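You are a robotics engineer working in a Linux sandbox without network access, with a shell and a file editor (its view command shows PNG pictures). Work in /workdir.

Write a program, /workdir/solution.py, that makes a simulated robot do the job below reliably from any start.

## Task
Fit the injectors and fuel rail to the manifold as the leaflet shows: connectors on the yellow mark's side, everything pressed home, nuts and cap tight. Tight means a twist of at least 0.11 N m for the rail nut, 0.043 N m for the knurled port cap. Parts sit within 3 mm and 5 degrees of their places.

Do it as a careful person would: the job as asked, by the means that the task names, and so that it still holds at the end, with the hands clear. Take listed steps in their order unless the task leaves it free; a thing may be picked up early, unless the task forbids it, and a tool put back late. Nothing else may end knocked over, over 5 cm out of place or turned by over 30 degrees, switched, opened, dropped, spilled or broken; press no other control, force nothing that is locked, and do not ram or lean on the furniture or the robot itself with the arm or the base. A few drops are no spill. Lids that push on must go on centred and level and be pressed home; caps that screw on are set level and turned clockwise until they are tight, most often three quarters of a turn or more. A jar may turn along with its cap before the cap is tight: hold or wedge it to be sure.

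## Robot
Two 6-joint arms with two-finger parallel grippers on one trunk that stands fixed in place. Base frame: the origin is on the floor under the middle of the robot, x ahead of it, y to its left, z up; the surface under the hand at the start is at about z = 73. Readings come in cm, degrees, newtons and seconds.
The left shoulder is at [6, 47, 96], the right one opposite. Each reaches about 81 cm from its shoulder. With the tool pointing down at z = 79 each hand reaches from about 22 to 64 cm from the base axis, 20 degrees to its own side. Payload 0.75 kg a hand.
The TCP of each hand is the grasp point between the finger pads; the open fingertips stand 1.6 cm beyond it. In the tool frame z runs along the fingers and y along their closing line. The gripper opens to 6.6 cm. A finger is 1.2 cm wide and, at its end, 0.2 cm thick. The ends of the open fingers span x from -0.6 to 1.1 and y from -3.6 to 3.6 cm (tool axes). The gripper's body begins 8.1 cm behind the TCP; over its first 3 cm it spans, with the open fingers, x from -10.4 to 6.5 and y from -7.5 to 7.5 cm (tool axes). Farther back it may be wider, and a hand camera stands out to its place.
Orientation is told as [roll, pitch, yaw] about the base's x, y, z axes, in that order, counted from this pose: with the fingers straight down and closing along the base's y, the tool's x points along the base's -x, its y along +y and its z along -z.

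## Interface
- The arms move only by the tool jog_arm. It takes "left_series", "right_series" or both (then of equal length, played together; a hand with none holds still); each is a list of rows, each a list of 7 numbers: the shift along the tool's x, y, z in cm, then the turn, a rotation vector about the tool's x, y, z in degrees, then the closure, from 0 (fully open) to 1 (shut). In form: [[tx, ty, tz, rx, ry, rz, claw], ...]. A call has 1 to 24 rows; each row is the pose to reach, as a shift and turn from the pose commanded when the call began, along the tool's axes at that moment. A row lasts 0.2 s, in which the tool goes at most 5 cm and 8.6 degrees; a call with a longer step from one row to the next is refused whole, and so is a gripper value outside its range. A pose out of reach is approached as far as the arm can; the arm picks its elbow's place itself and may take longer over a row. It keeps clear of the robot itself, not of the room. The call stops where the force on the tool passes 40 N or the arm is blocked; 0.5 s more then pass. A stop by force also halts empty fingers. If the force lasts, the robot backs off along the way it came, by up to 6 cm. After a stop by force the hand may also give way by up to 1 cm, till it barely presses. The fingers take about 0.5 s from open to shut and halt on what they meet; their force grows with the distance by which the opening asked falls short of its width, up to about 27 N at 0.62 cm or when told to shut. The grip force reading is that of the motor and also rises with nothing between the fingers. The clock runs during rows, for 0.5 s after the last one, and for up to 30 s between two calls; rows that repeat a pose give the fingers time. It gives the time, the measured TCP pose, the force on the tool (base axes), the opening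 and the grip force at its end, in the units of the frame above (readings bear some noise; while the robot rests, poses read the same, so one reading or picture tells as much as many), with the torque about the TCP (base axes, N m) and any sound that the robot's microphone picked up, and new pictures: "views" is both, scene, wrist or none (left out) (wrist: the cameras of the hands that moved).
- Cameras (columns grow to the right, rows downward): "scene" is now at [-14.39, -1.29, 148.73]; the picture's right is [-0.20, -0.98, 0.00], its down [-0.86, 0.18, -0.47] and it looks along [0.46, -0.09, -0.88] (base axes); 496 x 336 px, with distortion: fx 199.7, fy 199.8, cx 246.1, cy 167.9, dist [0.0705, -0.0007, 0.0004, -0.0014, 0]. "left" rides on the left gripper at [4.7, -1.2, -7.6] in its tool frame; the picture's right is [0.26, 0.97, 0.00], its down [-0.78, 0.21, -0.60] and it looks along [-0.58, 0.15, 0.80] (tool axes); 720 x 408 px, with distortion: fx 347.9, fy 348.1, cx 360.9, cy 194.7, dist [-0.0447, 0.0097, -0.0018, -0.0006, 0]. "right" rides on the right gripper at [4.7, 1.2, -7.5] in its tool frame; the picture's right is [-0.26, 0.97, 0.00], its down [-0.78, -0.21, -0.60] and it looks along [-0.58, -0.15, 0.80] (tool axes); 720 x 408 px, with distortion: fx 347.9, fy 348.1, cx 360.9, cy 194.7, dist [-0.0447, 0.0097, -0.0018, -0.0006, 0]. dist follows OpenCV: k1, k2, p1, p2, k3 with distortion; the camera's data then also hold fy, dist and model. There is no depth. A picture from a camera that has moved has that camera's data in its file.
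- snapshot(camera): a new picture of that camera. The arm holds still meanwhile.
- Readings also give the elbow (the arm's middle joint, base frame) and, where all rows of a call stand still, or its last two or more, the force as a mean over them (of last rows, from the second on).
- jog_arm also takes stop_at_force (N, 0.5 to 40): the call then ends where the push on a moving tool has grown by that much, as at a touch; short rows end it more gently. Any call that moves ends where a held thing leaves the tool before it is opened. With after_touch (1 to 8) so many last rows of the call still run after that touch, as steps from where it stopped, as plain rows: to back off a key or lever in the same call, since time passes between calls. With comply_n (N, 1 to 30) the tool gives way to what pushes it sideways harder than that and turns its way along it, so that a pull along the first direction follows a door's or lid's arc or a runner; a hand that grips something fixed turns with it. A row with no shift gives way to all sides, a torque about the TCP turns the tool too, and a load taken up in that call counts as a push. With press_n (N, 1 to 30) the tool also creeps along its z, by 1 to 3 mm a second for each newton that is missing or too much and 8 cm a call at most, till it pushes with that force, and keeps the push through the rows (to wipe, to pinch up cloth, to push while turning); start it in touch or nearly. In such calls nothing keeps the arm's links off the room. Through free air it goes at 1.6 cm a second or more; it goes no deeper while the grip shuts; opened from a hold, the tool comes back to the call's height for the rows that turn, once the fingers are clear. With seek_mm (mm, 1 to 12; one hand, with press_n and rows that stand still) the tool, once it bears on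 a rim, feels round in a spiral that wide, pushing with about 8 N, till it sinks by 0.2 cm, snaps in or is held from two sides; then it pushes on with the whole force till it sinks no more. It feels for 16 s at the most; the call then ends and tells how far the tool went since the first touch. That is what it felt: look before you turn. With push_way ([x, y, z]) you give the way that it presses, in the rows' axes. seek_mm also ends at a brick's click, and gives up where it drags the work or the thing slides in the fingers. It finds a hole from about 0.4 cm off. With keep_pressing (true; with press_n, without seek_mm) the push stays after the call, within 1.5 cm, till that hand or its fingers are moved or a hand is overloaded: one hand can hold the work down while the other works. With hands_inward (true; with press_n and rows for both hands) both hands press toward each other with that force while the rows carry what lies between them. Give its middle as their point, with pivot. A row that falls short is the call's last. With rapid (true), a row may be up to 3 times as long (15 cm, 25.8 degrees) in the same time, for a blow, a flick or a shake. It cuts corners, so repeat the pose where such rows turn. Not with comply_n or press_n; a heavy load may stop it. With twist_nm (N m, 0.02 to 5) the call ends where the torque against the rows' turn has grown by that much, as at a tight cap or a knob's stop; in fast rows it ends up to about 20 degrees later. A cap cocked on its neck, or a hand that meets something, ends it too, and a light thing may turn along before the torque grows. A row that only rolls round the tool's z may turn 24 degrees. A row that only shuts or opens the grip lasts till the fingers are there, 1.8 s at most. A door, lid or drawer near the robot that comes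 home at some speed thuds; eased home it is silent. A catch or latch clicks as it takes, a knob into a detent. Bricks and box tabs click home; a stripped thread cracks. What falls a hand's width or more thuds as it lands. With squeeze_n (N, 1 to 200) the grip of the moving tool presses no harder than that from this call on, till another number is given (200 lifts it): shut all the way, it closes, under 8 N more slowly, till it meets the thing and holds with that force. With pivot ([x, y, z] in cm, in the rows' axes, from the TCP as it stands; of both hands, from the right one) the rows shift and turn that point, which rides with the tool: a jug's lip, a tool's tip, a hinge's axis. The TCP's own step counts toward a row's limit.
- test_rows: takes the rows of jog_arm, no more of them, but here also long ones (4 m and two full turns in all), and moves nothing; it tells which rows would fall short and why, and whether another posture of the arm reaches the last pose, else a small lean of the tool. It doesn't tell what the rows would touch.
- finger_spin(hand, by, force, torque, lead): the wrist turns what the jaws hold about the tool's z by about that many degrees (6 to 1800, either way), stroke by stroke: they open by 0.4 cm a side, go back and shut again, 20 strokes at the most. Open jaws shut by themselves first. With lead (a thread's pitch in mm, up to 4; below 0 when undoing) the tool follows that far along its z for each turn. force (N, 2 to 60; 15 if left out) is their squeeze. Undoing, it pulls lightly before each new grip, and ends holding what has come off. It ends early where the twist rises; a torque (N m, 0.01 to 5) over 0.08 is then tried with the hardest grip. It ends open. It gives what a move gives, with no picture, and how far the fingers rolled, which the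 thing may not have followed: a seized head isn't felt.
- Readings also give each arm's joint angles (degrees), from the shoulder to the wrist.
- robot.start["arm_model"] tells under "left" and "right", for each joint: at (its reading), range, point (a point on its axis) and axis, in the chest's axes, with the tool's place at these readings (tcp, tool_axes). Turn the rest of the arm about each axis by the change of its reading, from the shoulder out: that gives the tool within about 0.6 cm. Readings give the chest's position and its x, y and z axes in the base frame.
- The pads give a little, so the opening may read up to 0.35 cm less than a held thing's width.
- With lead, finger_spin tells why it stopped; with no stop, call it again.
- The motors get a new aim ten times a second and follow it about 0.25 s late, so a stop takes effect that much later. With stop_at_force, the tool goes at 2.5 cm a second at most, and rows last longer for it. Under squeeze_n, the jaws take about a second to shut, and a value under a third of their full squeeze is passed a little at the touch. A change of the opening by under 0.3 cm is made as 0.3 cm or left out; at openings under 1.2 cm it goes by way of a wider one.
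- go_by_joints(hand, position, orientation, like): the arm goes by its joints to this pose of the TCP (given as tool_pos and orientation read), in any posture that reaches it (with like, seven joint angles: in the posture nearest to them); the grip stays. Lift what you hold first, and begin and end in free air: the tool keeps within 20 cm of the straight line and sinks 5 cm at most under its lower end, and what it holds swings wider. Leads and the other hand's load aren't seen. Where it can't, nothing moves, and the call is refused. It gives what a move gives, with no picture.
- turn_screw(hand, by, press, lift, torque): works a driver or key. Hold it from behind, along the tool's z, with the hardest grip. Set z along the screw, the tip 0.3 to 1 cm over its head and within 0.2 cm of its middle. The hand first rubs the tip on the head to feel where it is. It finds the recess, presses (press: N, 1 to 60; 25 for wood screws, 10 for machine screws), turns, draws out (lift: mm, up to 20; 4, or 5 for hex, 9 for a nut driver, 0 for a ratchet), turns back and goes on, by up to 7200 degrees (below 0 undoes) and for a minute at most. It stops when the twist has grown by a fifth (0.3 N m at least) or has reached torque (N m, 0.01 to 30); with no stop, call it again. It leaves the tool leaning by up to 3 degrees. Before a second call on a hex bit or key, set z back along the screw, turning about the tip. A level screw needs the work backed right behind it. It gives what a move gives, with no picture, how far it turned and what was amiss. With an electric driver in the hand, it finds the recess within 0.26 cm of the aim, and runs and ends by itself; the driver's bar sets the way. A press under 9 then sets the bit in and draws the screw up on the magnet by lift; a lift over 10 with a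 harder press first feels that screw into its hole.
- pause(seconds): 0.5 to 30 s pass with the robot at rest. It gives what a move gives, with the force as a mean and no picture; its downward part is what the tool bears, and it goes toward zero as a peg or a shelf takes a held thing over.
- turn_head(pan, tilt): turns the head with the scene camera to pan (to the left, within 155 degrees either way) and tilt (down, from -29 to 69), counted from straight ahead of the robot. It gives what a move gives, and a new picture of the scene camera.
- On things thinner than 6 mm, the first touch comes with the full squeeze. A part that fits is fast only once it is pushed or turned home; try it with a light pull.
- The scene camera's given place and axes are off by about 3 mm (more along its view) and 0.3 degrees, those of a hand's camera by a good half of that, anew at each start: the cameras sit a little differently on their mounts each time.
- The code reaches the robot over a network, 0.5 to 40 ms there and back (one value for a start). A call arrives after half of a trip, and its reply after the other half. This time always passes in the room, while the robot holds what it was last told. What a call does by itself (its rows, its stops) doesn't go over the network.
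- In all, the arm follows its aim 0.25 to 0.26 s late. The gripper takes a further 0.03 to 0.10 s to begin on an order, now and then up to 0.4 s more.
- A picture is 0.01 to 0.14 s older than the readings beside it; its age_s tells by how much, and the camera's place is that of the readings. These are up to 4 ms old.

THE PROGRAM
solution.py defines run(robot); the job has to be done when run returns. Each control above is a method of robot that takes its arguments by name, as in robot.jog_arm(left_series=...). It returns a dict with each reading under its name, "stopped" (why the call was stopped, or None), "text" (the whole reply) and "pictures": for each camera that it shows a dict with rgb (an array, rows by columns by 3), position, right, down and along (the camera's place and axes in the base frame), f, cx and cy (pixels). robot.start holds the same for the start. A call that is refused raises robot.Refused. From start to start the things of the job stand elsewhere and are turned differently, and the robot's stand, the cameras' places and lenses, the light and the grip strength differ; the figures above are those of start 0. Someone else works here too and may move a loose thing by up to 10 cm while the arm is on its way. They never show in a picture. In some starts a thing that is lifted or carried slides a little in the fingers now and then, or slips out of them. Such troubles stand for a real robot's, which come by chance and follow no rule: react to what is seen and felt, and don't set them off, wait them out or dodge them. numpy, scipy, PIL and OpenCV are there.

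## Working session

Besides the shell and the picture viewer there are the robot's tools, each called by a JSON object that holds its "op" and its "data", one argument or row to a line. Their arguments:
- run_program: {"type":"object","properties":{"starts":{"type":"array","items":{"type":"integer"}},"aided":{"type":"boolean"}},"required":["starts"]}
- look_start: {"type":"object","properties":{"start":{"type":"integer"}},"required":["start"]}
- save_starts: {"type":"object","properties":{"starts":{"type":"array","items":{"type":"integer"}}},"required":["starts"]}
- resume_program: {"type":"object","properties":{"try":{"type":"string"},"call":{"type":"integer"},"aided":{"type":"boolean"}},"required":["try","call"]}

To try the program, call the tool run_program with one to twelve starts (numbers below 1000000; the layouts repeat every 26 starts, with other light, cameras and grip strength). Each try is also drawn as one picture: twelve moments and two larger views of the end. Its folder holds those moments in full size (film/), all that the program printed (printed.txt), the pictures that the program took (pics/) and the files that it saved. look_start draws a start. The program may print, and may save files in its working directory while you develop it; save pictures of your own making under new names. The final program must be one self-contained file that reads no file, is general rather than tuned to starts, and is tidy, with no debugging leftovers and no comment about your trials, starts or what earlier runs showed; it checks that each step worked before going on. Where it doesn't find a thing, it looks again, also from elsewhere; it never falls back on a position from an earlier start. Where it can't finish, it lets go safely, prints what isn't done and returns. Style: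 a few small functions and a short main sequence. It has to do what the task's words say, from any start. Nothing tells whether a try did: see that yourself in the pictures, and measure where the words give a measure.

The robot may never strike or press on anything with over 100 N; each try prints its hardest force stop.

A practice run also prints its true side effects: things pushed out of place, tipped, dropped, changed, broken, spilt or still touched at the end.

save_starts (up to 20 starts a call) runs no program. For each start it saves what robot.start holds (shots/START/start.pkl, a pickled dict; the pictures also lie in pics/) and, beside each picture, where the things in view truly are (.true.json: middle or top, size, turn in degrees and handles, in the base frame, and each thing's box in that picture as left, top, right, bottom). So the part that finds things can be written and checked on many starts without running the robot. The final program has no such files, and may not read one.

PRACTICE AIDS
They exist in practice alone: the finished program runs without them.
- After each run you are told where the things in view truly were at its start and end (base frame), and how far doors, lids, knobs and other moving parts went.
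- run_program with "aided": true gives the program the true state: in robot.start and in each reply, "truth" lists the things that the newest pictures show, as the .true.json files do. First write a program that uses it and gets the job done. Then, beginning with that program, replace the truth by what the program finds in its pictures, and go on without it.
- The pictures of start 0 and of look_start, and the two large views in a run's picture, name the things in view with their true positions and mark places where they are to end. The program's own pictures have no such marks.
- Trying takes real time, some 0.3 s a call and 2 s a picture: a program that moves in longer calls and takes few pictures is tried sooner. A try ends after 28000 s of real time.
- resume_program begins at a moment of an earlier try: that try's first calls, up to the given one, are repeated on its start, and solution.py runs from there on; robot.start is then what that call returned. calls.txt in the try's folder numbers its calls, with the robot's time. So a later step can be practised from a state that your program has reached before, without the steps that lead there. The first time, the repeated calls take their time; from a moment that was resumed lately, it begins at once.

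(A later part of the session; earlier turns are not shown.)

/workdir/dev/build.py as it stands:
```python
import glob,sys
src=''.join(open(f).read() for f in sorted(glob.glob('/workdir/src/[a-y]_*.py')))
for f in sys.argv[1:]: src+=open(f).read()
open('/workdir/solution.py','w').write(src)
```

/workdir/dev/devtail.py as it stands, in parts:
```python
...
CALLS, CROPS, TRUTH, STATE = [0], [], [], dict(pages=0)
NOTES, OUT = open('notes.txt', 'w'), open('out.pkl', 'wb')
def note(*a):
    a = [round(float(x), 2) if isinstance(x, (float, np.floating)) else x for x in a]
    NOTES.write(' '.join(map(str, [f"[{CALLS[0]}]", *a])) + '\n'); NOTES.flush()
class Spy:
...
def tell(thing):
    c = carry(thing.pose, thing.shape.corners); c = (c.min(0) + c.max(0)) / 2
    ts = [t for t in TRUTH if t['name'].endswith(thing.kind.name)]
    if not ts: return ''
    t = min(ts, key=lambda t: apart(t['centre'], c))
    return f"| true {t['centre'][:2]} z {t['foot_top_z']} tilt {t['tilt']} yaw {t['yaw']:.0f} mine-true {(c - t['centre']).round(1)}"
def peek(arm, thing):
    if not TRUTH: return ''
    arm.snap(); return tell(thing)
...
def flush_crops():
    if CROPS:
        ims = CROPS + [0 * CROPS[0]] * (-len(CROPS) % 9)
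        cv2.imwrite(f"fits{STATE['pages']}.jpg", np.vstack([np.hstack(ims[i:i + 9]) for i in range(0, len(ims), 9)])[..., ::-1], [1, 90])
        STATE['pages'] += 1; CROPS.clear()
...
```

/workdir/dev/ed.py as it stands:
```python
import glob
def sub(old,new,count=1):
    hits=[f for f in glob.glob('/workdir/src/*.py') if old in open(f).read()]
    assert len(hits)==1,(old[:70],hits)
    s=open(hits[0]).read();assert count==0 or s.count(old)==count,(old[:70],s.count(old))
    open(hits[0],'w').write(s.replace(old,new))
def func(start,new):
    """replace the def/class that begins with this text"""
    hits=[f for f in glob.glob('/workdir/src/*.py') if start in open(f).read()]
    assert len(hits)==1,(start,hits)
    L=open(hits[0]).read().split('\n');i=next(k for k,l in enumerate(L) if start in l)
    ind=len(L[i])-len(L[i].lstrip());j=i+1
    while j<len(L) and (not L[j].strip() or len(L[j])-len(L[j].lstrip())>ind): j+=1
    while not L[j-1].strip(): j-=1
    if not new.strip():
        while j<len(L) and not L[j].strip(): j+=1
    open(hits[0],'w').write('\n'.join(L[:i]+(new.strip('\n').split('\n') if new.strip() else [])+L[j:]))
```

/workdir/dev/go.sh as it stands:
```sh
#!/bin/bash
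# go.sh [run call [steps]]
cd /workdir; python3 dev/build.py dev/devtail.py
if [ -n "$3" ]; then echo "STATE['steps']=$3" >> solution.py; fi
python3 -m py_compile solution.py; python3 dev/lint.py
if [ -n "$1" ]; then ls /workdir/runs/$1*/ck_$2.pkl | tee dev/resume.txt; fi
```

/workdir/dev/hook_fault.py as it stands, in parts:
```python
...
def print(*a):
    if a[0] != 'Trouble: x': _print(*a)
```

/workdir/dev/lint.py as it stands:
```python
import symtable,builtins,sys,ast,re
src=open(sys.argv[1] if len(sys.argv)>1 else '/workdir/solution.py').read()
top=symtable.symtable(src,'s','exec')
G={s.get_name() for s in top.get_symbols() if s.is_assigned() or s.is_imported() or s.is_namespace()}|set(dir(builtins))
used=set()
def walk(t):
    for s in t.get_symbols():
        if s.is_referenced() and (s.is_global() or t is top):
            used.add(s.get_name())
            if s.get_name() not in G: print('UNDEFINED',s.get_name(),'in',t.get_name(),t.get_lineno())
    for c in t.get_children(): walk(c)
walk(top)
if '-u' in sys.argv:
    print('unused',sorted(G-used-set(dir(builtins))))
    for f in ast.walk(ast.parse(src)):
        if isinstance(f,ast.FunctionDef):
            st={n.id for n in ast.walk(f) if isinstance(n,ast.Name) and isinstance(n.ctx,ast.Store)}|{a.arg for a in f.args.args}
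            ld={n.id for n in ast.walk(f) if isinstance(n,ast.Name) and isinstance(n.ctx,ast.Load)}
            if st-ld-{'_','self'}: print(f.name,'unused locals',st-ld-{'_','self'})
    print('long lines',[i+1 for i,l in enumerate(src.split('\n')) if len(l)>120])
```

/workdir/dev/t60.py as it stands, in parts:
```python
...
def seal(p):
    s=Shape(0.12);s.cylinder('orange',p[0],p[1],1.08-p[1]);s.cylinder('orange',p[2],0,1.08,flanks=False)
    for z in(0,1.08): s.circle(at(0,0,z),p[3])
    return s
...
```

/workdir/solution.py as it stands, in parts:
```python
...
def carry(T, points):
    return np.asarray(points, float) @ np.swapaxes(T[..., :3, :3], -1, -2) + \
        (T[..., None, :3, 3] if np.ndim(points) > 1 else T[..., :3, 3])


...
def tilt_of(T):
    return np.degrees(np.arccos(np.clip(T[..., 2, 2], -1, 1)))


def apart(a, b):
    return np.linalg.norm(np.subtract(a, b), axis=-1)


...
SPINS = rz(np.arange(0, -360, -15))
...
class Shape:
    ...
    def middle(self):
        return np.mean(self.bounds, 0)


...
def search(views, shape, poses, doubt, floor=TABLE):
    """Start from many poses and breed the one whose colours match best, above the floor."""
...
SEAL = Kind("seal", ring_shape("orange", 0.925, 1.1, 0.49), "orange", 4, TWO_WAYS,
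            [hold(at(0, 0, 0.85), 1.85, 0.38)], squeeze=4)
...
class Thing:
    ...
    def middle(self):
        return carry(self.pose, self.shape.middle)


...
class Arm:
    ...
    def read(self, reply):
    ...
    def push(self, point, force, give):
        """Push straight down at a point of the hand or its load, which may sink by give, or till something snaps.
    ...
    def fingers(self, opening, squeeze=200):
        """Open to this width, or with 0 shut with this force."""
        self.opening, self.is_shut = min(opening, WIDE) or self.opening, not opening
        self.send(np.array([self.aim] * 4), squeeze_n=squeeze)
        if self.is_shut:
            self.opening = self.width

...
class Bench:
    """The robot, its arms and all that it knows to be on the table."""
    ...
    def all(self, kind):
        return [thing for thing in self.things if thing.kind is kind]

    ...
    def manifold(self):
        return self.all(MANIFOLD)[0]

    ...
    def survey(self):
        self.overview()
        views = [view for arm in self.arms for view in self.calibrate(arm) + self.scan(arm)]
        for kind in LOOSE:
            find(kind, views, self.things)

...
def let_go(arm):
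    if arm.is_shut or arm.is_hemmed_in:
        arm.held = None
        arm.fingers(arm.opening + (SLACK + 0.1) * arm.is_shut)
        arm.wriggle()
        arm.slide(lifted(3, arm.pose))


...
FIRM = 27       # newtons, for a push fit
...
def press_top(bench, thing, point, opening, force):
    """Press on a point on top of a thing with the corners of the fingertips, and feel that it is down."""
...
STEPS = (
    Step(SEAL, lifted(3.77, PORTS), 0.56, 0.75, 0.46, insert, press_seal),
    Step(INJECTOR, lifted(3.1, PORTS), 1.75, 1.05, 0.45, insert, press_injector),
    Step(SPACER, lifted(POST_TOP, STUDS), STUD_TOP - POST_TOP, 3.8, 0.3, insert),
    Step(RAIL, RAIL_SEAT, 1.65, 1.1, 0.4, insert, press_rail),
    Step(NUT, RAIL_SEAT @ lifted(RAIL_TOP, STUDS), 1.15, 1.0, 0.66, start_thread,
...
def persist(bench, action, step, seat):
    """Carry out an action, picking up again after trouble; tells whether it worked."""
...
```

```bash
cd /workdir && awk '$1>=222 && $1<=300' runs/073_start275/calls.txt | tr '\n' ';'; ls runs/073_start275/pics | grep png | sort -n | awk -F_ '$1>=225 && $1<=320' | tr '\n' ' '; cat src/f_bench.py
```

```text
222 415.6 s pause;223 415.6 s snapshot;224 417.1 s jog_arm;225 418.2 s jog_arm;226 419.3 s jog_arm;227 420.4 s jog_arm;228 421.6 s jog_arm;229 422.9 s jog_arm;230 424.2 s jog_arm;231 425.5 s jog_arm;232 426.5 s pause;233 426.5 s snapshot;234 427.9 s jog_arm;235 429.0 s jog_arm;236 430.4 s jog_arm;237 431.7 s jog_arm;238 433.0 s jog_arm;239 434.4 s jog_arm;240 435.7 s jog_arm;241 436.6 s jog_arm;242 437.7 s jog_arm;243 438.9 s jog_arm;244 440.0 s jog_arm;245 441.1 s jog_arm;246 442.2 s jog_arm;247 443.4 s jog_arm;248 444.7 s jog_arm;249 446.3 s jog_arm;250 447.4 s jog_arm;251 448.4 s pause;252 448.5 s snapshot;253 450.4 s jog_arm;254 451.4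 s pause;255 451.4 s snapshot;256 453.8 s jog_arm;257 454.8 s pause;258 454.8 s snapshot;259 456.4 s jog_arm;260 457.3 s jog_arm;261 458.9 s jog_arm;262 459.8 s jog_arm;263 460.9 s jog_arm;264 462.0 s jog_arm;265 463.2 s jog_arm;266 464.5 s jog_arm;267 465.6 s jog_arm;268 466.8 s jog_arm;269 468.1 s jog_arm;270 469.5 s jog_arm;271 470.6 s jog_arm;272 471.6 s pause;273 471.6 s snapshot;274 473.6 s jog_arm;275 474.6 s pause;276 474.6 s snapshot;277 478.0 s jog_arm;278 479.0 s pause;279 479.0 s snapshot;280 480.4 s jog_arm;281 481.3 s jog_arm;282 482.8 s jog_arm;283 484.1 s jog_arm;284 485.0 s jog_arm;285 486.1 s jog_arm;286 487.3 s jog_arm;287 488.4 s jog_arm;288 489.5 s jog_arm;289 490.7 s jog_arm;290 491.8 s jog_arm;291 492.9 s jog_arm;292 494.2 s jog_arm;293 495.6 s jog_arm;294 496.8 s jog_arm;295 497.8 s pause;296 497.8 s snapshot;297 499.8 s jog_arm;298 500.8 s pause;299 500.8 s snapshot;300 504.1 s jog_arm;225_left.png 228_left.png 232_left.png 235_left.png 243_left.png 246_left.png 251_left.png 259_left.png 270_left.png 289_left.png 293_left.png 296_left.png 311_left.png 315_left.png 318_left.png 

# ---------------------------------------------------------------- getting to know the bench

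class Bench:
    """The robot, its arms and all that it knows to be on the table."""

    def __init__(self, robot):
        self.robot, self.things, self.sounds = robot, [BODY], []
        self.arms = [Arm(robot, side, self.things, self.sounds) for side in ("left", "right")]
        self.table = None       # the bounds of the table top
        self.busy = None        # the arm that is over the table
        self.work = None        # the part that is being fitted

    def all(self, kind):
        return [thing for thing in self.things if thing.kind is kind]

    def others(self, thing):
        return [other for other in self.things if other is not thing]

    @property
    def manifold(self):
        return self.all(MANIFOLD)[0]

    @property
    def has_snapped(self):
        """Whether the part that is being fitted was heard to snap home, and not to pop out since."""
        heard = " ".join(self.sounds)
        return heard.rfind("snap") > heard.rfind("pop")

    def inset(self, points):
        """How far each point lies inside the table's edge."""
        return np.minimum(points[..., :2] - self.table[0], self.table[1] - points[..., :2]).min(-1)

    def use(self, arm):
        """Only one arm is over the table at a time."""
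        if self.busy not in (None, arm):
            self.busy.park()
        self.busy = arm
        return arm

    def overview(self):
        """Find the big things with the head's camera."""
        for arm in self.arms:
            arm.park()
        for pan, tilt in ((0, 50), (-12, 44), (12, 56)):
            views = [View(self.robot.turn_head(pan=pan, tilt=tilt)["pictures"]["scene"])]
            T, match = find_manifold(views)
            if match > 0.56:
                self.things.append(Thing(MANIFOLD, T, True))
                self.things.append(Thing(LEAFLET, find_leaflet(views, self.manifold), True))
                note("overview", T[:3, 3], match, self.things[-1].pose[:3, 3])
                self.table = find_table(views[0])
                return
        raise Trouble("the manifold was not found")

    def calibrate(self, arm):
        """Look at the manifold in many postures, to learn where the hand truly is."""
        self.use(arm)
        targets = carry(self.manifold.pose, grid((2,), (0, 6 * arm.sign), (4,)).T)
        postures = arm.joints(np.concatenate([arm.viewpoints(target, 30, 6) for target in targets]))
        q = postures * (1, 1, 1, 1.5, 1.5, 0.7)
        novelty, views = 1000 - apart(q, np.median(q, 0)), []
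        for _ in range(18):
            k = novelty.argmax()
            novelty = np.minimum(novelty, apart(q, q[k]))
            for view in arm.views_from(arm.forward(postures[k], arm.errors)):
                if not views:
                    arm.fit_mount([arm.snap()])
                arm.sight(view, self.manifold)
                views.append(view)
            if len(arm.sightings) == 9:
                break
        else:
            raise Trouble(f"the {arm.side} camera does not make out the manifold")
        note(arm.side, len(views), arm.errors[:12])
        for view in views:
            view.pose = arm.forward(view.q, arm.errors) @ arm.mount
        return views

    def scan(self, arm):
        """Pictures that show this arm's half of the table twice over."""
        self.use(arm)
        cells = grid(np.arange(23, 78, 3), np.arange(0, 62, 3) * arm.sign, (TABLE + 1,)).T
        cells = cells[(apart(cells[:, :2], arm.shoulder[:2]) < 78) & (self.inset(cells) > -4)]
        cells = RANDOM.permutation(cells[clearance(self.things, cells[:, None], np.zeros(1)) > 0.5])
        poses = np.concatenate([arm.viewpoints(cell, 34) for cell in cells[::9]])
        eyes = carry(poses, arm.mount[None, :3, 3])
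        sights = arm.camera.sees(carry(inv(poses), cells)) & (apart(cells, eyes) < 50) & (unit(eyes - cells) @ UP > 0.5)
        views, counts = [], np.zeros(len(cells))
        for _ in range(12):
            gains = sights @ np.select([counts == 0, counts == 1], [1, 0.4])
            k = gains.argmax()
            if gains[k] < 5:
                break
            for view in arm.views_from(poses[k]):
                views.append(view)
                counts += sights[k] & ~hidden(cells, view.eye, self.things)
            sights[apart(poses[:, :3, 3], poses[k, :3, 3]) < 6] = False
        return views

    def survey(self):
        self.overview()
        views = [view for arm in self.arms for view in self.calibrate(arm) + self.scan(arm)]
        for kind in LOOSE:
            find(kind, views, self.things)

    def look(self, point, distance, thing=None, count=2):
        """Close pictures of a point, and of the thing there, from different sides and by the nearest arm."""
        for arm in sorted(self.arms, key=lambda a: apart(a.shoulder, point) - 12 * (a is self.busy)):
            poses = arm.viewpoints(point, distance)
            eyes = carry(poses, arm.mount[:3, 3])
            clear = np.array([not hidden(point[None], eye, self.others(thing), 0.4)[0] for eye in eyes], bool)
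            if clear.sum() > 3 or len(poses) > 20:
                break
        else:
            return self.look(point, distance + 5, thing, count) if distance < 40 else []
        self.use(arm)
        rays, views = unit(eyes - point), []
        cost = 100 * (1 - rays[:, 2]) + 200 * ~clear
        if thing:
            cost -= 300 * arm.camera.sees(carry(inv(poses) @ thing.pose, thing.shape.probes)).mean(1)
        for _ in range(count):
            k = (cost + 0.3 * np.abs(arm.joints(poses) - arm.q).max(1)).argmin()
            views += arm.views_from(poses[k])
            cost += 300 * np.maximum(0.6 - apart(rays, rays[k]), 0)
        return views

    def inspect(self, thing):
        """Look closely at a loose thing to learn its pose; tells whether it is there."""
        kind, fits = thing.kind, []
        views = self.look(thing.middle, 14 + 0.5 * kind.size, thing)
        while len(fits) < 3 and all(score < 0.3 for _, score in fits):
            fits.append(locate(kind, views, carry(thing.pose, kind.patch.mean(0)), self.others(thing)))
        T, score = max(fits, key=score_of)
        if score > 0.19:
            thing.pose = orient_cap(views, T, self.others(thing)) if kind is CAP else T
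        note("inspect", kind.name, np.array([f[1] for f in fits]), T[:3, 3], tilt_of(thing.pose), tell(thing))
        return score > 0.19

    def trace(self, thing, mistakes=()):
        """Look for a loose thing round the place that it has left."""
        self.things.remove(thing)
        find(thing.kind, self.look(np.r_[thing.middle[:2], TABLE + 1], 30, count=3), self.things, mistakes)

    def keep_track(self):
        """See with the head's camera whether one of the bigger things has been moved, and trace it."""
        view = View(self.robot.snapshot(camera="scene")["pictures"]["scene"])
        for thing in self.others(self.work):
            is_gone = view.is_bare(carry(thing.pose, thing.shape.probes)).mean() > 0.15
            if is_gone and thing.kind.size > 5 and not thing.fitted:
                note("TRACE", thing.kind.name, thing.middle, tell(thing))
                self.trace(thing)
                note("traced", self.things[-1].kind.name, tell(self.things[-1]))

    def seek(self, kind, near):
        """A loose thing of this kind; one that is not where it was is sought nearby, then all over the table."""
        self.keep_track()
        views, mistakes = [], []
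        for _ in range(5):
            if all(thing.fitted for thing in self.all(kind)):
                views = views or [view for arm in self.arms for view in self.scan(arm)]
                find(kind, views, self.things, mistakes[1:])
            loose = [thing for thing in self.all(kind) if not thing.fitted]
            if not loose:
                break
            thing = min(loose, key=lambda t: (t.setbacks, t is not self.work, apart(t.middle, near)))
            if self.inspect(thing):
                return thing
            self.trace(thing, mistakes)
            mistakes.append(thing)
        raise Trouble(f"no loose {kind.name} was found")
```

```bash
cd /workdir && python3 - <<'E'
import glob,re,numpy as np
tl=[];hs=[]
for f in sorted(glob.glob('runs/0[4-7]*/notes.txt')):
    L=open(f).read().split('\n'); h=None
    for l in L:
        m=re.search(r'\] pressed (\S+)',l)
        if m: h=float(m.group(1))
        m=re.search(r'check seat seal True \d \S+ \S+ \[(.*?)\] (\d+)',l)
        if m and h is not None: tl.append((int(m.group(2)),float(m.group(1).split()[2]),h,f[5:17]))
a=np.array([t[:3] for t in tl]); print(len(a)); print(np.percentile(a,[1,50,90,99,100],axis=0)); print(sorted(tl)[-8:]); print(sorted(tl,key=lambda t:t[2])[-8:])
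E
python3 - <<'E'
exec(open('/workdir/dev/ed.py').read())
func("def press_seal", '''
def press_seal(bench, step, seal, seat):
    """Push the seal in while the fingers keep it level, or a cocked one by its high side; then press it home."""
    if bench.busy.held:
        bench.busy.fingers(0, 12)
        bench.busy.push(seal.middle, 14, 0.4)
    elif tilt_of(seal.pose) > 6:
        rim = carry(seal.pose @ SPINS, (0.68, 0, 1.1))
        press_top(bench, seal, rim[rim[:, 2].argmax()], 0.1, FIRM - 5)
        note("after high side", peek(bench.busy, seal))
    let_go(bench.busy)
    seal.pose = seat
    press_top(bench, seal, carry(seat, (0, 0, 1.1)), 1.1, FIRM - 5)
''')
E
cat > dev/tail275.py <<'E'
STATE['steps']=1
def run(robot):
    robot = Spy(robot); CALLS[0] = 250
    try:
        robot.jog_arm(left_series=[[0, 0, -3, 0, 0, 0, 0.8], [0, 0, -6, 0, 0, 0, 0.8]] + [[0, 0, -6, 0, 0, 0, 0]] * 4)
        robot.start = robot.jog_arm(left_series=[[0] * 7] * 2, right_series=[[0] * 7] * 2, views='both')
        b = Bench(robot); b.survey()
        seat = min(b.manifold.pose @ STEPS[0].seats, key=lambda T: abs(T[1, 3] - 4))
        for s in b.all(SEAL):
            note('seal', s.middle, tilt_of(s.pose), tell(s))
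            s.fitted = s.middle[2] > 76
        b.work = min(b.all(SEAL), key=lambda t: apart(t.middle, seat[:3, 3]))
        if not b.work.fitted: b.work = Thing(SEAL, seat, True); b.things.append(b.work)
        STATE.update(count=4, skip=5, trouble=True, work=b.work)
        print(persist(b, fit, STEPS[0], seat))
    except Exception:
        note(traceback.format_exc()[-1500:]); print(traceback.format_exc()[-300:])
    flush_crops(); OUT.flush()
STATE['limit']=520
E
bash dev/go.sh; cat dev/tail275.py >> solution.py; python3 -m py_compile solution.py
```

```text
239
[[ 0.000e+00 -8.000e-02 -3.800e-01]
 [ 2.000e+00  5.000e-02 -1.600e-01]
 [ 5.000e+00  1.620e-01 -1.800e-02]
 [ 1.486e+01  3.886e-01  6.000e-02]
 [ 2.200e+01  4.700e-01  7.000e-02]]
[(8, 0.22, -0.02, '056_start201'), (9, 0.13, 0.02, '064_start222'), (10, 0.2, 0.0, '041_start58/'), (12, 0.13, -0.34, '056_start220'), (13, 0.13, -0.25, '041_start59/'), (16, 0.47, 0.02, '064_start222'), (20, 0.4, -0.02, '064_start223'), (22, 0.43, -0.26, '064_start223')]
[(4, 0.12, 0.04, '042_start85/'), (3, 0.12, 0.04, '069_start251'), (4, 0.07, 0.05, '041_start63/'), (3, 0.04, 0.05, '041_start69/'), (8, 0.15, 0.06, '041_start62/'), (2, -0.01, 0.06, '056_start218'), (3, 0.14, 0.07, '041_start72/'), (3, 0.01, 0.07, '049_start70/')]
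```

{"op": "resume_program", "data": {
  "try": "073_start275",
  "call": 250,
  "aided": true
}}

```text
start 275: the program ran to its end; ended at 776 s after 166 calls; force stops 0; side effects: none; picture: runs/074_start275/film.png
truly, at the start (base frame, cm): orange injector seal middle [55.2, 22.9, 73.5], turned 60.0 degrees; orange injector seal middle [44.2, 16.8, 73.5], turned -160.0 degrees; orange injector seal middle [54.7, 38.7, 73.5], turned 71.0 degrees; rail spacer middle [67.9, -42.3, 74.2], turned 13.0 degrees; rail spacer middle [46.8, -35.6, 74.2], turned -43.0 degrees; red fuel rail middle [43.7, -3.1, 75.3], turned -92.0 degrees; tested injector middle [45.0, 42.7, 73.9], turned 100.0 degrees; tested injector middle [53.2, 31.8, 73.9], turned -85.0 degrees; tested injector middle [65.5, 50.3, 73.9], turned 130.0 degrees; tested injector middle [48.3, 23.4, 73.9], turned -115.0 degrees; rail nut middle [37.0, -22.1, 73.5], turned -41.0 degrees; pressure regulator middle [70.0, 27.3, 75.1], turned -147.0 degrees; knurled port cap middle [52.2, -11.8, 73.8], turned 146.0 degrees
truly, at the end (base frame, cm): orange injector seal middle [56.5, 4.0, 77.3], turned 18.0 degrees; orange injector seal middle [56.5, -4.0, 77.4], turned -143.0 degrees; rail spacer middle [67.9, -42.3, 74.2], turned 13.0 degrees; rail spacer middle [46.8, -35.6, 74.2], turned -43.0 degrees; red fuel rail middle [43.7, -3.1, 75.3], turned -92.0 degrees; tested injector middle [45.0, 42.7, 73.9], turned 100.0 degrees; tested injector middle [48.3, 23.4, 73.9], turned -115.0 degrees; rail nut middle [37.0, -22.1, 73.5], turned -41.0 degrees; pressure regulator middle [70.0, 27.3, 75.1], turned -147.0 degrees; drilled board middle [63.0, 32.5, 74.2], turned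 -90.0 degrees; leaflet middle [88.3, -2.1, 86.3], turned -73.0 degrees
Trouble: resumed
True
```

```bash
cd /workdir && tail -28 runs/074_start275/notes.txt | cut -c1-230; ls runs/074_start275/*.pkl; for r in 064_start222 064_start223; do echo == $r; grep -h -A1 "check seat seal" runs/$r/notes.txt | cut -c1-200; grep -c TROUBLE runs/$r/notes.txt; tail -1 runs/$r/printed.txt; done
```

```text
[364] find seal missing 0 [-1.    0.52  0.45  0.01  0.21  0.21  0.01  0.02 -1.    0.02  0.06  0.01 -1.    0.01  0.12  0.23  0.01  0.01 -1.    0.03  0.04  0.01]
[364] find spacer missing 0 [0.61 0.   0.63]
[364] find nut missing 0 [0.22 0.26 0.04 0.06 0.06 0.06 0.05 0.06 0.05 0.08 0.24 0.28 0.03 0.06 0.06 0.05 0.06 0.06 0.05 0.07]
[364] find cap missing 0 [0.42]
[364] seal [54.56 38.86 73.44] 1.34 | true [56.6, 4.0] z [76.8, 78.1] tilt 7 yaw 18 mine-true [-2.  34.9 -4.1]
[364] seal [57.47 49.41 73.48] 0.51 | true [56.6, 4.0] z [76.8, 78.1] tilt 7 yaw 18 mine-true [ 0.9 45.4 -4. ]
[364] seal [56.65 -3.91 77.46] 92.15 | true [56.5, -4.0] z [76.8, 78.0] tilt 4 yaw -143 mine-true [0.2 0.1 0.1]
[364] seal [56.65  4.13 77.5 ] 98.17 | true [56.6, 4.0] z [76.8, 78.1] tilt 7 yaw 18 mine-true [0.  0.1 0. ]
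[364] TROUBLE resumed
[364] CHECKPOINT trouble cpu 84
[370] manifold 0.64 [ 0.   -0.02 -0.02] [-0.18  0.1   0.04]
[370] manifold 0.63 [-0.  -0.  -0.1] [ 0.27 -0.01 -0.08]
[370] check seat seal True 2 0.91 0.61 [-0.05  0.    0.12] 8 -20.75 | true [56.6, 4.0] z [76.8, 78.1] tilt 7 yaw 18 mine-true [-0.   0.1 -0.1]
[375] manifold 0.63 [-0.04  0.02 -0.01] [ 0.13 -0.17  0.08]
[375] before press | true [56.6, 4.0] z [76.8, 78.1] tilt 7 yaw 18 mine-true [-0.   0.1 -0.1]
[380] settle [0.33 0.11 0.07 0.07]
[387] push 5.0 [ 3.  9. 14. 15. 19. 22.] [0.27 0.53 0.58 0.64 0.66 0.69] [-0.09 -0.01] [ 8.3 -4.9 27.4]
[388] pressed -0.42 tilt 39.97
[391] after high side | true [56.5, 4.0] z [76.8, 77.9] tilt 0 yaw 18 mine-true [0.1 0.1 0.1]
[394] manifold 0.64 [-0.02  0.02 -0.01] [-0.04 -0.   -0.11]
[394] before press | true [56.5, 4.0] z [76.8, 77.9] tilt 0 yaw 18 mine-true [0.1 0.1 0. ]
[401] settle [0.1  0.11 0.11 0.11 0.1 ]
[407] push 5.7 [ 3. 11. 15. 18. 21.] [0.36 0.55 0.59 0.63 0.69] [-0.01 -0.05] [-2.2  2.2 27.1]
[408] pressed -0.22 tilt 40.03
[416] manifold 0.68 [-0.06  0.03  0.03] [ 0.15 -0.    0.13]
[416] manifold 0.66 [-0.01  0.01  0.03] [-0.29 -0.01 -0.14]
[416] check seat seal True 2 0.91 0.71 [ 0.02 -0.01 -0.04] 1 129.54 | true [56.5, 4.0] z [76.8, 77.9] tilt 0 yaw 18 mine-true [ 0.1  0.1 -0. ]
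[416] DONE seal | true [56.5, 4.0] z [76.8, 77.9] tilt 0 yaw 18 mine-true [0.1 0.1 0. ]
runs/074_start275/ck_364.pkl
runs/074_start275/out.pkl
== 064_start222
[212] check seat seal True 2 0.91 0.72 [0.09 0.   0.16] 8 -150.29 | true [41.5, 1.0] z [76.8, 78.1] tilt 5 yaw -17 mine-true [ 0.1 -0.2  0. ]
[212] DONE seal | true [41.5, 1.0] z [76.8, 78.1] tilt 5 yaw -17 mine-true [ 0.  -0.2 -0.1]
--
[280] check seat seal True 2 0.91 0.73 [-0.    0.01  0.08] 1 158.29 | true [41.5, -7.0] z [76.8, 77.9] tilt 0 yaw -114 mine-true [ 0.1 -0.2  0.1]
[280] DONE seal | true [41.5, -7.0] z [76.8, 77.9] tilt 0 yaw -114 mine-true [ 0.1 -0.2 -0. ]
--
[344] check seat seal True 2 0.91 0.73 [0.08 0.   0.13] 9 -40.22 | true [41.5, 9.0] z [76.7, 78.2] tilt 8 yaw 132 mine-true [-0.  -0.2 -0.1]
[344] DONE seal | true [41.5, 9.0] z [76.7, 78.2] tilt 8 yaw 132 mine-true [-0.  -0.2 -0.2]
--
[394] check seat seal True 2 0.91 0.69 [0.01 0.14 0.47] 16 -154.36 | true [41.4, 16.9] z [76.8, 78.4] tilt 12 yaw -101 mine-true [-0.1 -0.1  0.1]
[397] manifold 0.57 [ 0.04  0.03 -0.01] [ 0.11 -0.52  0.01]
--
[419] check seat seal True 2 0.91 0.69 [0.03 0.05 0.21] 5 -165.21 | true [41.5, 17.0] z [76.8, 77.9] tilt 0 yaw -101 mine-true [-0.1 -0.2  0.2]
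[419] DONE seal | true [41.5, 17.0] z [76.8, 77.9] tilt 0 yaw -101 mine-true [-0.1 -0.2 -0. ]
9
All parts are fitted.
== 064_start223
[181] check seat seal True 2 0.9 0.71 [0.01 0.02 0.  ] 4 110.86 | true [56.5, -4.0] z [76.8, 78.0] tilt 4 yaw -138 mine-true [ 0.2  0.3 -0.1]
[181] DONE seal | true [56.5, -4.0] z [76.8, 78.0] tilt 4 yaw -138 mine-true [ 0.2  0.4 -0.1]
--
[249] check seat seal True 2 0.91 0.72 [-0.01  0.01  0.07] 2 -128.07 | true [56.5, 4.0] z [76.8, 77.9] tilt 0 yaw 103 mine-true [0.2 0.3 0.1]
[249] DONE seal | true [56.5, 4.0] z [76.8, 77.9] tilt 0 yaw 103 mine-true [0.2 0.4 0. ]
--
[387] check seat seal True 2 0.91 0.72 [0.18 0.1  0.43] 22 -48.45 | true [56.4, -12.0] z [76.7, 78.5] tilt 16 yaw -100 mine-true [0.3 0.4 0.1]
[390] manifold 0.59 [-0.04 -0.05 -0.06] [ 0.11 -0.34 -0.05]
--
[410] check seat seal True 2 0.91 0.71 [0.19 0.05 0.4 ] 20 -38.07 | true [56.4, -12.0] z [76.7, 78.4] tilt 15 yaw -100 mine-true [0.3 0.4 0.1]
[410] DONE seal | true [56.4, -12.0] z [76.7, 78.4] tilt 15 yaw -100 mine-true [ 0.3  0.4 -0.3]
--
[492] check seat seal True 2 0.89 0.72 [-0.01  0.03  0.03] 1 75.87 | true [56.5, 12.0] z [76.8, 77.9] tilt 0 yaw 20 mine-true [0.1 0.4 0. ]
[492] DONE seal | true [56.5, 12.0] z [76.8, 77.9] tilt 0 yaw 20 mine-true [0.1 0.4 0. ]
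18
All parts are fitted.
```

```bash
cd /workdir && python3 - <<'E'
import pickle,glob
for d in ['064_start222','064_start223','056_start220','056_start201']:
    try: f=open(f'runs/{d}/out.pkl','rb')
    except Exception as e: print(d,'no'); continue
    last={}
    while True:
        try: k,x=pickle.load(f)
        except Exception: break
        if k=='view':
            for t in x['truth']:
                if t['name'].endswith('seal') and t['centre'][2]>76.5 and t['centre'][2]<78: last[round(t['centre'][1])]=(x['call'],t['tilt'],t['foot_top_z'])
    print(d,last)
E
bash dev/go.sh; echo "STATE['steps']=7" >> solution.py
```

```text
064_start222 {20: (168, 1, [76.3, 77.4]), 1: (1663, 1, [76.8, 77.9]), 30: (232, 1, [76.3, 77.4]), -7: (1663, 0, [76.8, 77.9]), 34: (299, 0, [76.4, 77.5]), 9: (1663, 0, [76.8, 77.9]), 47: (362, 0, [76.2, 77.3]), 17: (1663, 1, [76.8, 77.9])}
064_start223 {17: (131, 0, [76.2, 77.3]), -4: (2093, 1, [76.8, 77.9]), 23: (202, 0, [76.0, 77.2]), 4: (2139, 0, [76.8, 77.9]), 39: (267, 0, [76.1, 77.2]), 49: (311, 0, [76.2, 77.3]), -5: (349, 0, [76.0, 77.1]), -12: (2093, 1, [76.8, 77.9]), 12: (2202, 0, [76.8, 77.9])}
056_start220 {-13: (1590, 0, [76.8, 77.9]), -21: (1590, 0, [76.8, 77.9]), 4: (310, 1, [76.1, 77.2]), -29: (1446, 0, [76.8, 77.9]), 20: (420, 90, [75.8, 78.4]), 2: (454, 180, [76.1, 77.2]), -37: (1590, 180, [76.8, 77.9])}
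056_start201 {2: (1744, 1, [76.8, 77.9]), -6: (1744, 0, [76.8, 77.9]), -14: (1744, 0, [76.8, 77.9]), 34: (382, 1, [76.3, 77.5]), -22: (1618, 0, [76.8, 77.9])}
```

{"op": "run_program", "data": {
  "starts": [275],
  "aided": true
}}

```text
start 275: the program ran to its end; ended at 578 s after 359 calls; force stops 0; side effects: none; picture: runs/075_start275/film.png
truly, at the start (base frame, cm): orange injector seal middle [55.2, 22.9, 73.5], turned 60.0 degrees; orange injector seal middle [44.2, 16.8, 73.5], turned -160.0 degrees; orange injector seal middle [54.7, 38.7, 73.5], turned 71.0 degrees; rail spacer middle [67.9, -42.3, 74.2], turned 13.0 degrees; rail spacer middle [46.8, -35.6, 74.2], turned -43.0 degrees; red fuel rail middle [43.7, -3.1, 75.3], turned -92.0 degrees; tested injector middle [45.0, 42.7, 73.9], turned 100.0 degrees; tested injector middle [53.2, 31.8, 73.9], turned -85.0 degrees; tested injector middle [65.5, 50.3, 73.9], turned 130.0 degrees; tested injector middle [48.3, 23.4, 73.9], turned -115.0 degrees; rail nut middle [37.0, -22.1, 73.5], turned -41.0 degrees; pressure regulator middle [70.0, 27.3, 75.1], turned -147.0 degrees; knurled port cap middle [52.2, -11.8, 73.8], turned 146.0 degrees
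truly, at the end (base frame, cm): orange injector seal middle [56.5, 4.0, 77.3], turned 9.0 degrees; orange injector seal middle [56.5, -4.0, 77.3], turned -123.0 degrees; orange injector seal middle [56.5, -12.0, 77.3], turned -55.0 degrees; rail spacer middle [67.9, -42.3, 74.2], turned 13.0 degrees; rail spacer middle [46.8, -35.6, 74.2], turned -43.0 degrees; red fuel rail middle [43.7, -3.1, 75.3], turned -92.0 degrees; tested injector middle [45.0, 42.7, 73.9], turned 100.0 degrees; tested injector middle [53.2, 31.8, 73.9], turned -85.0 degrees; tested injector middle [65.5, 50.3, 73.9], turned 130.0 degrees; tested injector middle [48.3, 23.4, 73.9], turned -115.0 degrees; rail nut middle [37.0, -22.1, 73.5], turned -41.0 degrees; rail nut middle [47.2, -31.6, 73.5], turned 5.0 degrees; pressure regulator middle [70.0, 27.3, 75.1], turned -147.0 degrees; knurled port cap middle [52.2, -11.8, 73.8], turned 146.0 degrees; leaflet middle [88.3, -2.1, 86.3], turned -73.0 degrees
    ~~~~~~~^^^^^^^^^^^^^^^^^^^^^^^^
  File "solution.py", line 2233, in persist
    if STATE['count'] >= STATE.get('skip', 0) + STATE.get('steps', 99): raise SystemError('enough')
                                                                        ^^^^^^^^^^^^^^^^^^^^^^^^^^^
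SystemError: enough
```

```bash
cd /workdir && grep -n "push\|pressed\|check seat\|before press\|TROUBLE\|lowered\|\] left \|\] right \|overview" runs/075_start275/notes.txt | cut -c1-220; grep -B1 -A2 "before press" runs/075_start275/notes.txt | grep -v before | cut -c1-150; python3 - <<'E'
import json
for n in (270,296,318,342,364,390,417,442,466,490):
    c=json.load(open(f'/workdir/runs/073_start275/pics/{n}_left.json')); print(n,c['position'],c['along'])
import glob
for f in sorted(glob.glob('/workdir/runs/074_start275/pics/*left.json'))[-7:]:
    c=json.load(open(f)); print(f[-14:],c['position'],c['along'])
E
```

```text
1:[3] overview [56.49  0.09 73.04] 0.7 [79.58 -5.35 72.99]
2:[38] left 9 [ 0.35 -0.09 -0.19 -1.03  1.38  4.03 -0.08  0.26  0.08  0.29  0.06  0.06]
3:[94] right 9 [-0.39 -0.12 -0.12  2.71  0.62  2.63  0.11  0.37 -0.09  0.37 -0.44  0.34]
32:[154] lowered [ 0.17 -0.05  0.56] [-7.8  6.7  3.7]
33:[158] push 3.7 [ 5.  9. 17.] [0.02 0.25 0.26] [-0.1   0.08] [ 3.8 -2.5 20.3]
35:[167] before press | true [56.4, -4.0] z [76.8, 78.4] tilt 14 yaw -123 mine-true [ 0.1  0.1 -0.2]
37:[179] push 5.6 [ 3.  7. 14. 18. 22.] [0.22 0.44 0.49 0.54 0.58] [ 0.17 -0.09] [-4.4 -4.6 27.5]
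38:[180] pressed -0.09 tilt 39.79
41:[188] check seat seal True 2 0.9 0.62 [ 0.03  0.   -0.06] 2 38.79 | true [56.5, -4.0] z [76.8, 77.9] tilt 0 yaw -123 mine-true [0.  0.1 0. ]
62:[224] lowered [0.03 0.03 0.38] [-6.4  6.2  6.4]
63:[229] push 5.9 [ 5. 11. 13. 15.] [0.22 0.24 0.25 0.24] [-0.02  0.05] [-2.3  2.1 20.6]
65:[235] before press | true [56.5, 4.0] z [77.0, 78.2] tilt 2 yaw 9 mine-true [-0.   0.1 -0.2]
67:[250] push 3.5 [ 6. 12. 16. 19. 20. 21. 22.] [0.42 0.54 0.57 0.63 0.66 0.7  0.71] [-0.07  0.05] [ 3.8 -2.7 25.7]
68:[251] pressed -0.13 tilt 32.14
71:[259] check seat seal True 2 0.91 0.72 [ 0.04  0.02 -0.03] 1 -0.0 | true [56.5, 4.0] z [76.8, 77.9] tilt 0 yaw 9 mine-true [0.  0.1 0. ]
104:[328] lowered [-0.    0.05  0.51] [4.9 2.  5.1]
105:[332] push 4.4 [ 5. 11. 14.] [0.13 0.14 0.14] [-0.04 -0.02] [ 5.1  1.8 18. ]
107:[338] before press | true [56.5, -12.0] z [76.9, 78.2] tilt 4 yaw -56 mine-true [ 0.   0.1 -0.2]
109:[351] push 4.8 [ 4. 10. 17. 20. 21.] [0.32 0.42 0.49 0.55 0.57] [ 0.09 -0.01] [ 3.3  1.6 26. ]
110:[352] pressed -0.1 tilt 24.06
113:[359] check seat seal True 2 0.91 0.7 [0.03 0.02 0.06] 1 37.52 | true [56.5, -12.0] z [76.8, 77.9] tilt 0 yaw -55 mine-true [0.1 0.1 0.1]
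[167] manifold 0.58 [-0.04  0.03  0.05] [-0.12  0.21  0.05]
[173] UNSETTLED [0.39 0.29 0.1  0.12 0.21]
[179] push 5.6 [ 3.  7. 14. 18. 22.] [0.22 0.44 0.49 0.54 0.58] [ 0.17 -0.09] [-4.4 -4.6 27.5]
--
[235] manifold 0.62 [ 0.01 -0.02 -0.03] [-0.04 -0.14  0.05]
[242] settle [0.12 0.18 0.14 0.19 0.1 ]
[250] push 3.5 [ 6. 12. 16. 19. 20. 21. 22.] [0.42 0.54 0.57 0.63 0.66 0.7  0.71] [-0.07  0.05] [ 3.8 -2.7 25.7]
--
[338] manifold 0.64 [ 0.03 -0.06 -0.08] [-0.04 -0.19 -0.04]
[345] UNSETTLED [0.21 0.09 0.1  0.08 0.15]
[351] push 4.8 [ 4. 10. 17. 20. 21.] [0.32 0.42 0.49 0.55 0.57] [ 0.09 -0.01] [ 3.3  1.6 26. ]
270 [56.21, 4.65, 90.42] [-0.1115, -0.1324, -0.9849]
296 [56.24, 4.79, 90.15] [-0.1115, -0.1292, -0.9853]
318 [55.76, 4.75, 89.99] [-0.1167, -0.1294, -0.9847]
342 [56.04, 4.99, 89.79] [-0.1175, -0.1251, -0.9852]
364 [55.99, 4.89, 90.25] [-0.1148, -0.1321, -0.9846]
390 [56.05, 4.86, 89.94] [-0.1182, -0.1287, -0.9846]
417 [56.06, 4.72, 89.93] [-0.1146, -0.1291, -0.985]
442 [56.05, 4.84, 89.94] [-0.1186, -0.1271, -0.9848]
466 [56.06, 4.86, 89.9] [-0.1157, -0.129, -0.9849]
490 [56.0, 4.78, 90.0] [-0.1161, -0.1281, -0.9849]
/349_left.json [61.88, 48.87, 105.68] [0.0005, 0.0993, -0.9951]
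/352_left.json [38.88, 24.13, 104.88] [0.2358, -0.5524, -0.7996]
/423_left.json [49.88, 10.78, 84.16] [0.64, -0.7254, -0.2534]
/439_left.json [49.8, 10.57, 84.67] [0.6441, -0.7222, -0.2523]
/443_left.json [50.69, 10.91, 84.72] [0.6436, -0.7251, -0.2449]
/462_left.json [51.48, 8.31, 91.98] [0.2112, -0.5112, -0.8331]
/465_left.json [46.41, 1.64, 90.19] [0.4825, 0.2718, -0.8327]
```

```bash
cd /workdir && cat > solution.py <<'E'
def run(robot):
    s = robot.start
    print({k: s[k] for k in s if k.startswith('left_')})
    r = robot.snapshot(camera='left')
    print([(t['centre'], t['foot_top_z'], t['tilt']) for t in r['truth'] if 'seal' in t['name']])
E
python3 - <<'E'
import pickle
f=open('/workdir/runs/075_start275/out.pkl','rb')
while True:
    try: k,x=pickle.load(f)
    except Exception: break
    if k=='log' and 243<=x[0]<=250: print(x[0],{k:x[3][k] for k in ('left_tool_pos','left_orientation','left_contact_force','left_grip_width')})
E
```

```text
243 {'left_tool_pos': [55.56, 3.88, 79.98], 'left_orientation': [1.9, 33.4, 153.5], 'left_contact_force': [0.8, -2.1, 3.5], 'left_grip_width': 1.12}
244 {'left_tool_pos': [55.38, 3.98, 79.56], 'left_orientation': [1.8, 33.0, 153.3], 'left_contact_force': [-7.1, 6.8, 9.3], 'left_grip_width': 1.12}
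245 {'left_tool_pos': [55.42, 3.96, 79.44], 'left_orientation': [1.9, 33.2, 153.4], 'left_contact_force': [-0.6, -0.2, 15.2], 'left_grip_width': 1.12}
246 {'left_tool_pos': [55.44, 3.94, 79.41], 'left_orientation': [2.0, 33.2, 153.4], 'left_contact_force': [1.0, -3.2, 19.0], 'left_grip_width': 1.12}
247 {'left_tool_pos': [55.47, 3.94, 79.35], 'left_orientation': [2.3, 33.3, 153.7], 'left_contact_force': [-4.1, 2.9, 22.9], 'left_grip_width': 1.12}
248 {'left_tool_pos': [55.46, 3.94, 79.32], 'left_orientation': [2.2, 33.3, 153.8], 'left_contact_force': [-6.2, 6.2, 23.8], 'left_grip_width': 1.12}
249 {'left_tool_pos': [55.49, 3.94, 79.28], 'left_orientation': [2.3, 33.3, 153.8], 'left_contact_force': [6.4, -5.3, 24.5], 'left_grip_width': 1.12}
250 {'left_tool_pos': [55.49, 3.93, 79.27], 'left_orientation': [2.1, 33.4, 153.7], 'left_contact_force': [3.8, -2.7, 25.7], 'left_grip_width': 1.12}
```

{"op": "resume_program", "data": {
  "try": "073_start275",
  "call": 247,
  "aided": true
}}

```text
start 275: the program ran to its end; ended at 443 s after 1 calls; force stops 0; side effects: w seal is still touched; picture: runs/076_start275/film.png
truly, at the start (base frame, cm): orange injector seal middle [55.2, 22.9, 73.5], turned 60.0 degrees; orange injector seal middle [44.2, 16.8, 73.5], turned -160.0 degrees; orange injector seal middle [54.7, 38.7, 73.5], turned 71.0 degrees; rail spacer middle [67.9, -42.3, 74.2], turned 13.0 degrees; rail spacer middle [46.8, -35.6, 74.2], turned -43.0 degrees; red fuel rail middle [43.7, -3.1, 75.3], turned -92.0 degrees; tested injector middle [45.0, 42.7, 73.9], turned 100.0 degrees; tested injector middle [53.2, 31.8, 73.9], turned -85.0 degrees; tested injector middle [65.5, 50.3, 73.9], turned 130.0 degrees; tested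 injector middle [48.3, 23.4, 73.9], turned -115.0 degrees; rail nut middle [37.0, -22.1, 73.5], turned -41.0 degrees; pressure regulator middle [70.0, 27.3, 75.1], turned -147.0 degrees; knurled port cap middle [52.2, -11.8, 73.8], turned 146.0 degrees
truly, at the end (base frame, cm): orange injector seal middle [56.6, 4.0, 77.4], turned 18.0 degrees; orange injector seal middle [56.5, -4.0, 77.4], turned -143.0 degrees; rail spacer middle [67.9, -42.3, 74.2], turned 13.0 degrees; rail spacer middle [46.8, -35.6, 74.2], turned -43.0 degrees; red fuel rail middle [43.7, -3.1, 75.3], turned -92.0 degrees; tested injector middle [45.0, 42.7, 73.9], turned 100.0 degrees; tested injector middle [53.2, 31.8, 73.9], turned -85.0 degrees; tested injector middle [48.3, 23.4, 73.9], turned -115.0 degrees; rail nut middle [37.0, -22.1, 73.5], turned -41.0 degrees; pressure regulator middle [70.0, 27.3, 75.1], turned -147.0 degrees; knurled port cap middle [52.2, -11.8, 73.8], turned 146.0 degrees; drilled board middle [63.0, 32.5, 74.2], turned -90.0 degrees; leaflet middle [88.3, -2.1, 86.3], turned -73.0 degrees
{'left_tool_pos': [55.61, 3.45, 79.01], 'left_orientation': [1.6, 34.1, 152.4], 'left_contact_force': [-5.9, 3.8, 12.5], 'left_wrist_torque': [0.37, 0.37, 0.26], 'left_grip_width': 1.09, 'left_grip_force': 0.8, 'left_joint angles': [43.5, 54.8, 0.0, 60.6, -13.9, 31.8, -155.0], 'left_elbow': [26.28, 27.8, 108.4]}
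[([56.6, 4.0, 77.4], [76.7, 78.1], 9), ([56.5, -4.0, 77.4], [76.8, 78.0], 4)]
```

```bash
cd /workdir && cp dev/final_072.py solution.py; ls runs/076*/pics
```

```text
287_left.json
287_left.png
```

```bash
cd /workdir && ls runs/075_start275/pics | grep png | sort -n | awk -F_ '$1>=255 && $1<=295' | tr '\n' ' '; python3 - <<'E'
import cv2,numpy as np,pickle,json
f=open('/workdir/runs/075_start275/out.pkl','rb')
while True:
    k,x=pickle.load(f)
    if k=='view' and x['call']==235: c=cv2.imdecode(x['rgb'],1); break
a=cv2.imread('runs/076_start275/pics/287_left.png'); b=cv2.imread('runs/073_start275/pics/270_left.png'); d=cv2.imread('runs/073_start275/pics/296_left.png')
cv2.imwrite('v/o.jpg',np.vstack([np.hstack([a,b]),np.hstack([c,d])]),[1,88])
E
```

```text
260_left.png 271_left.png 294_left.png 
```

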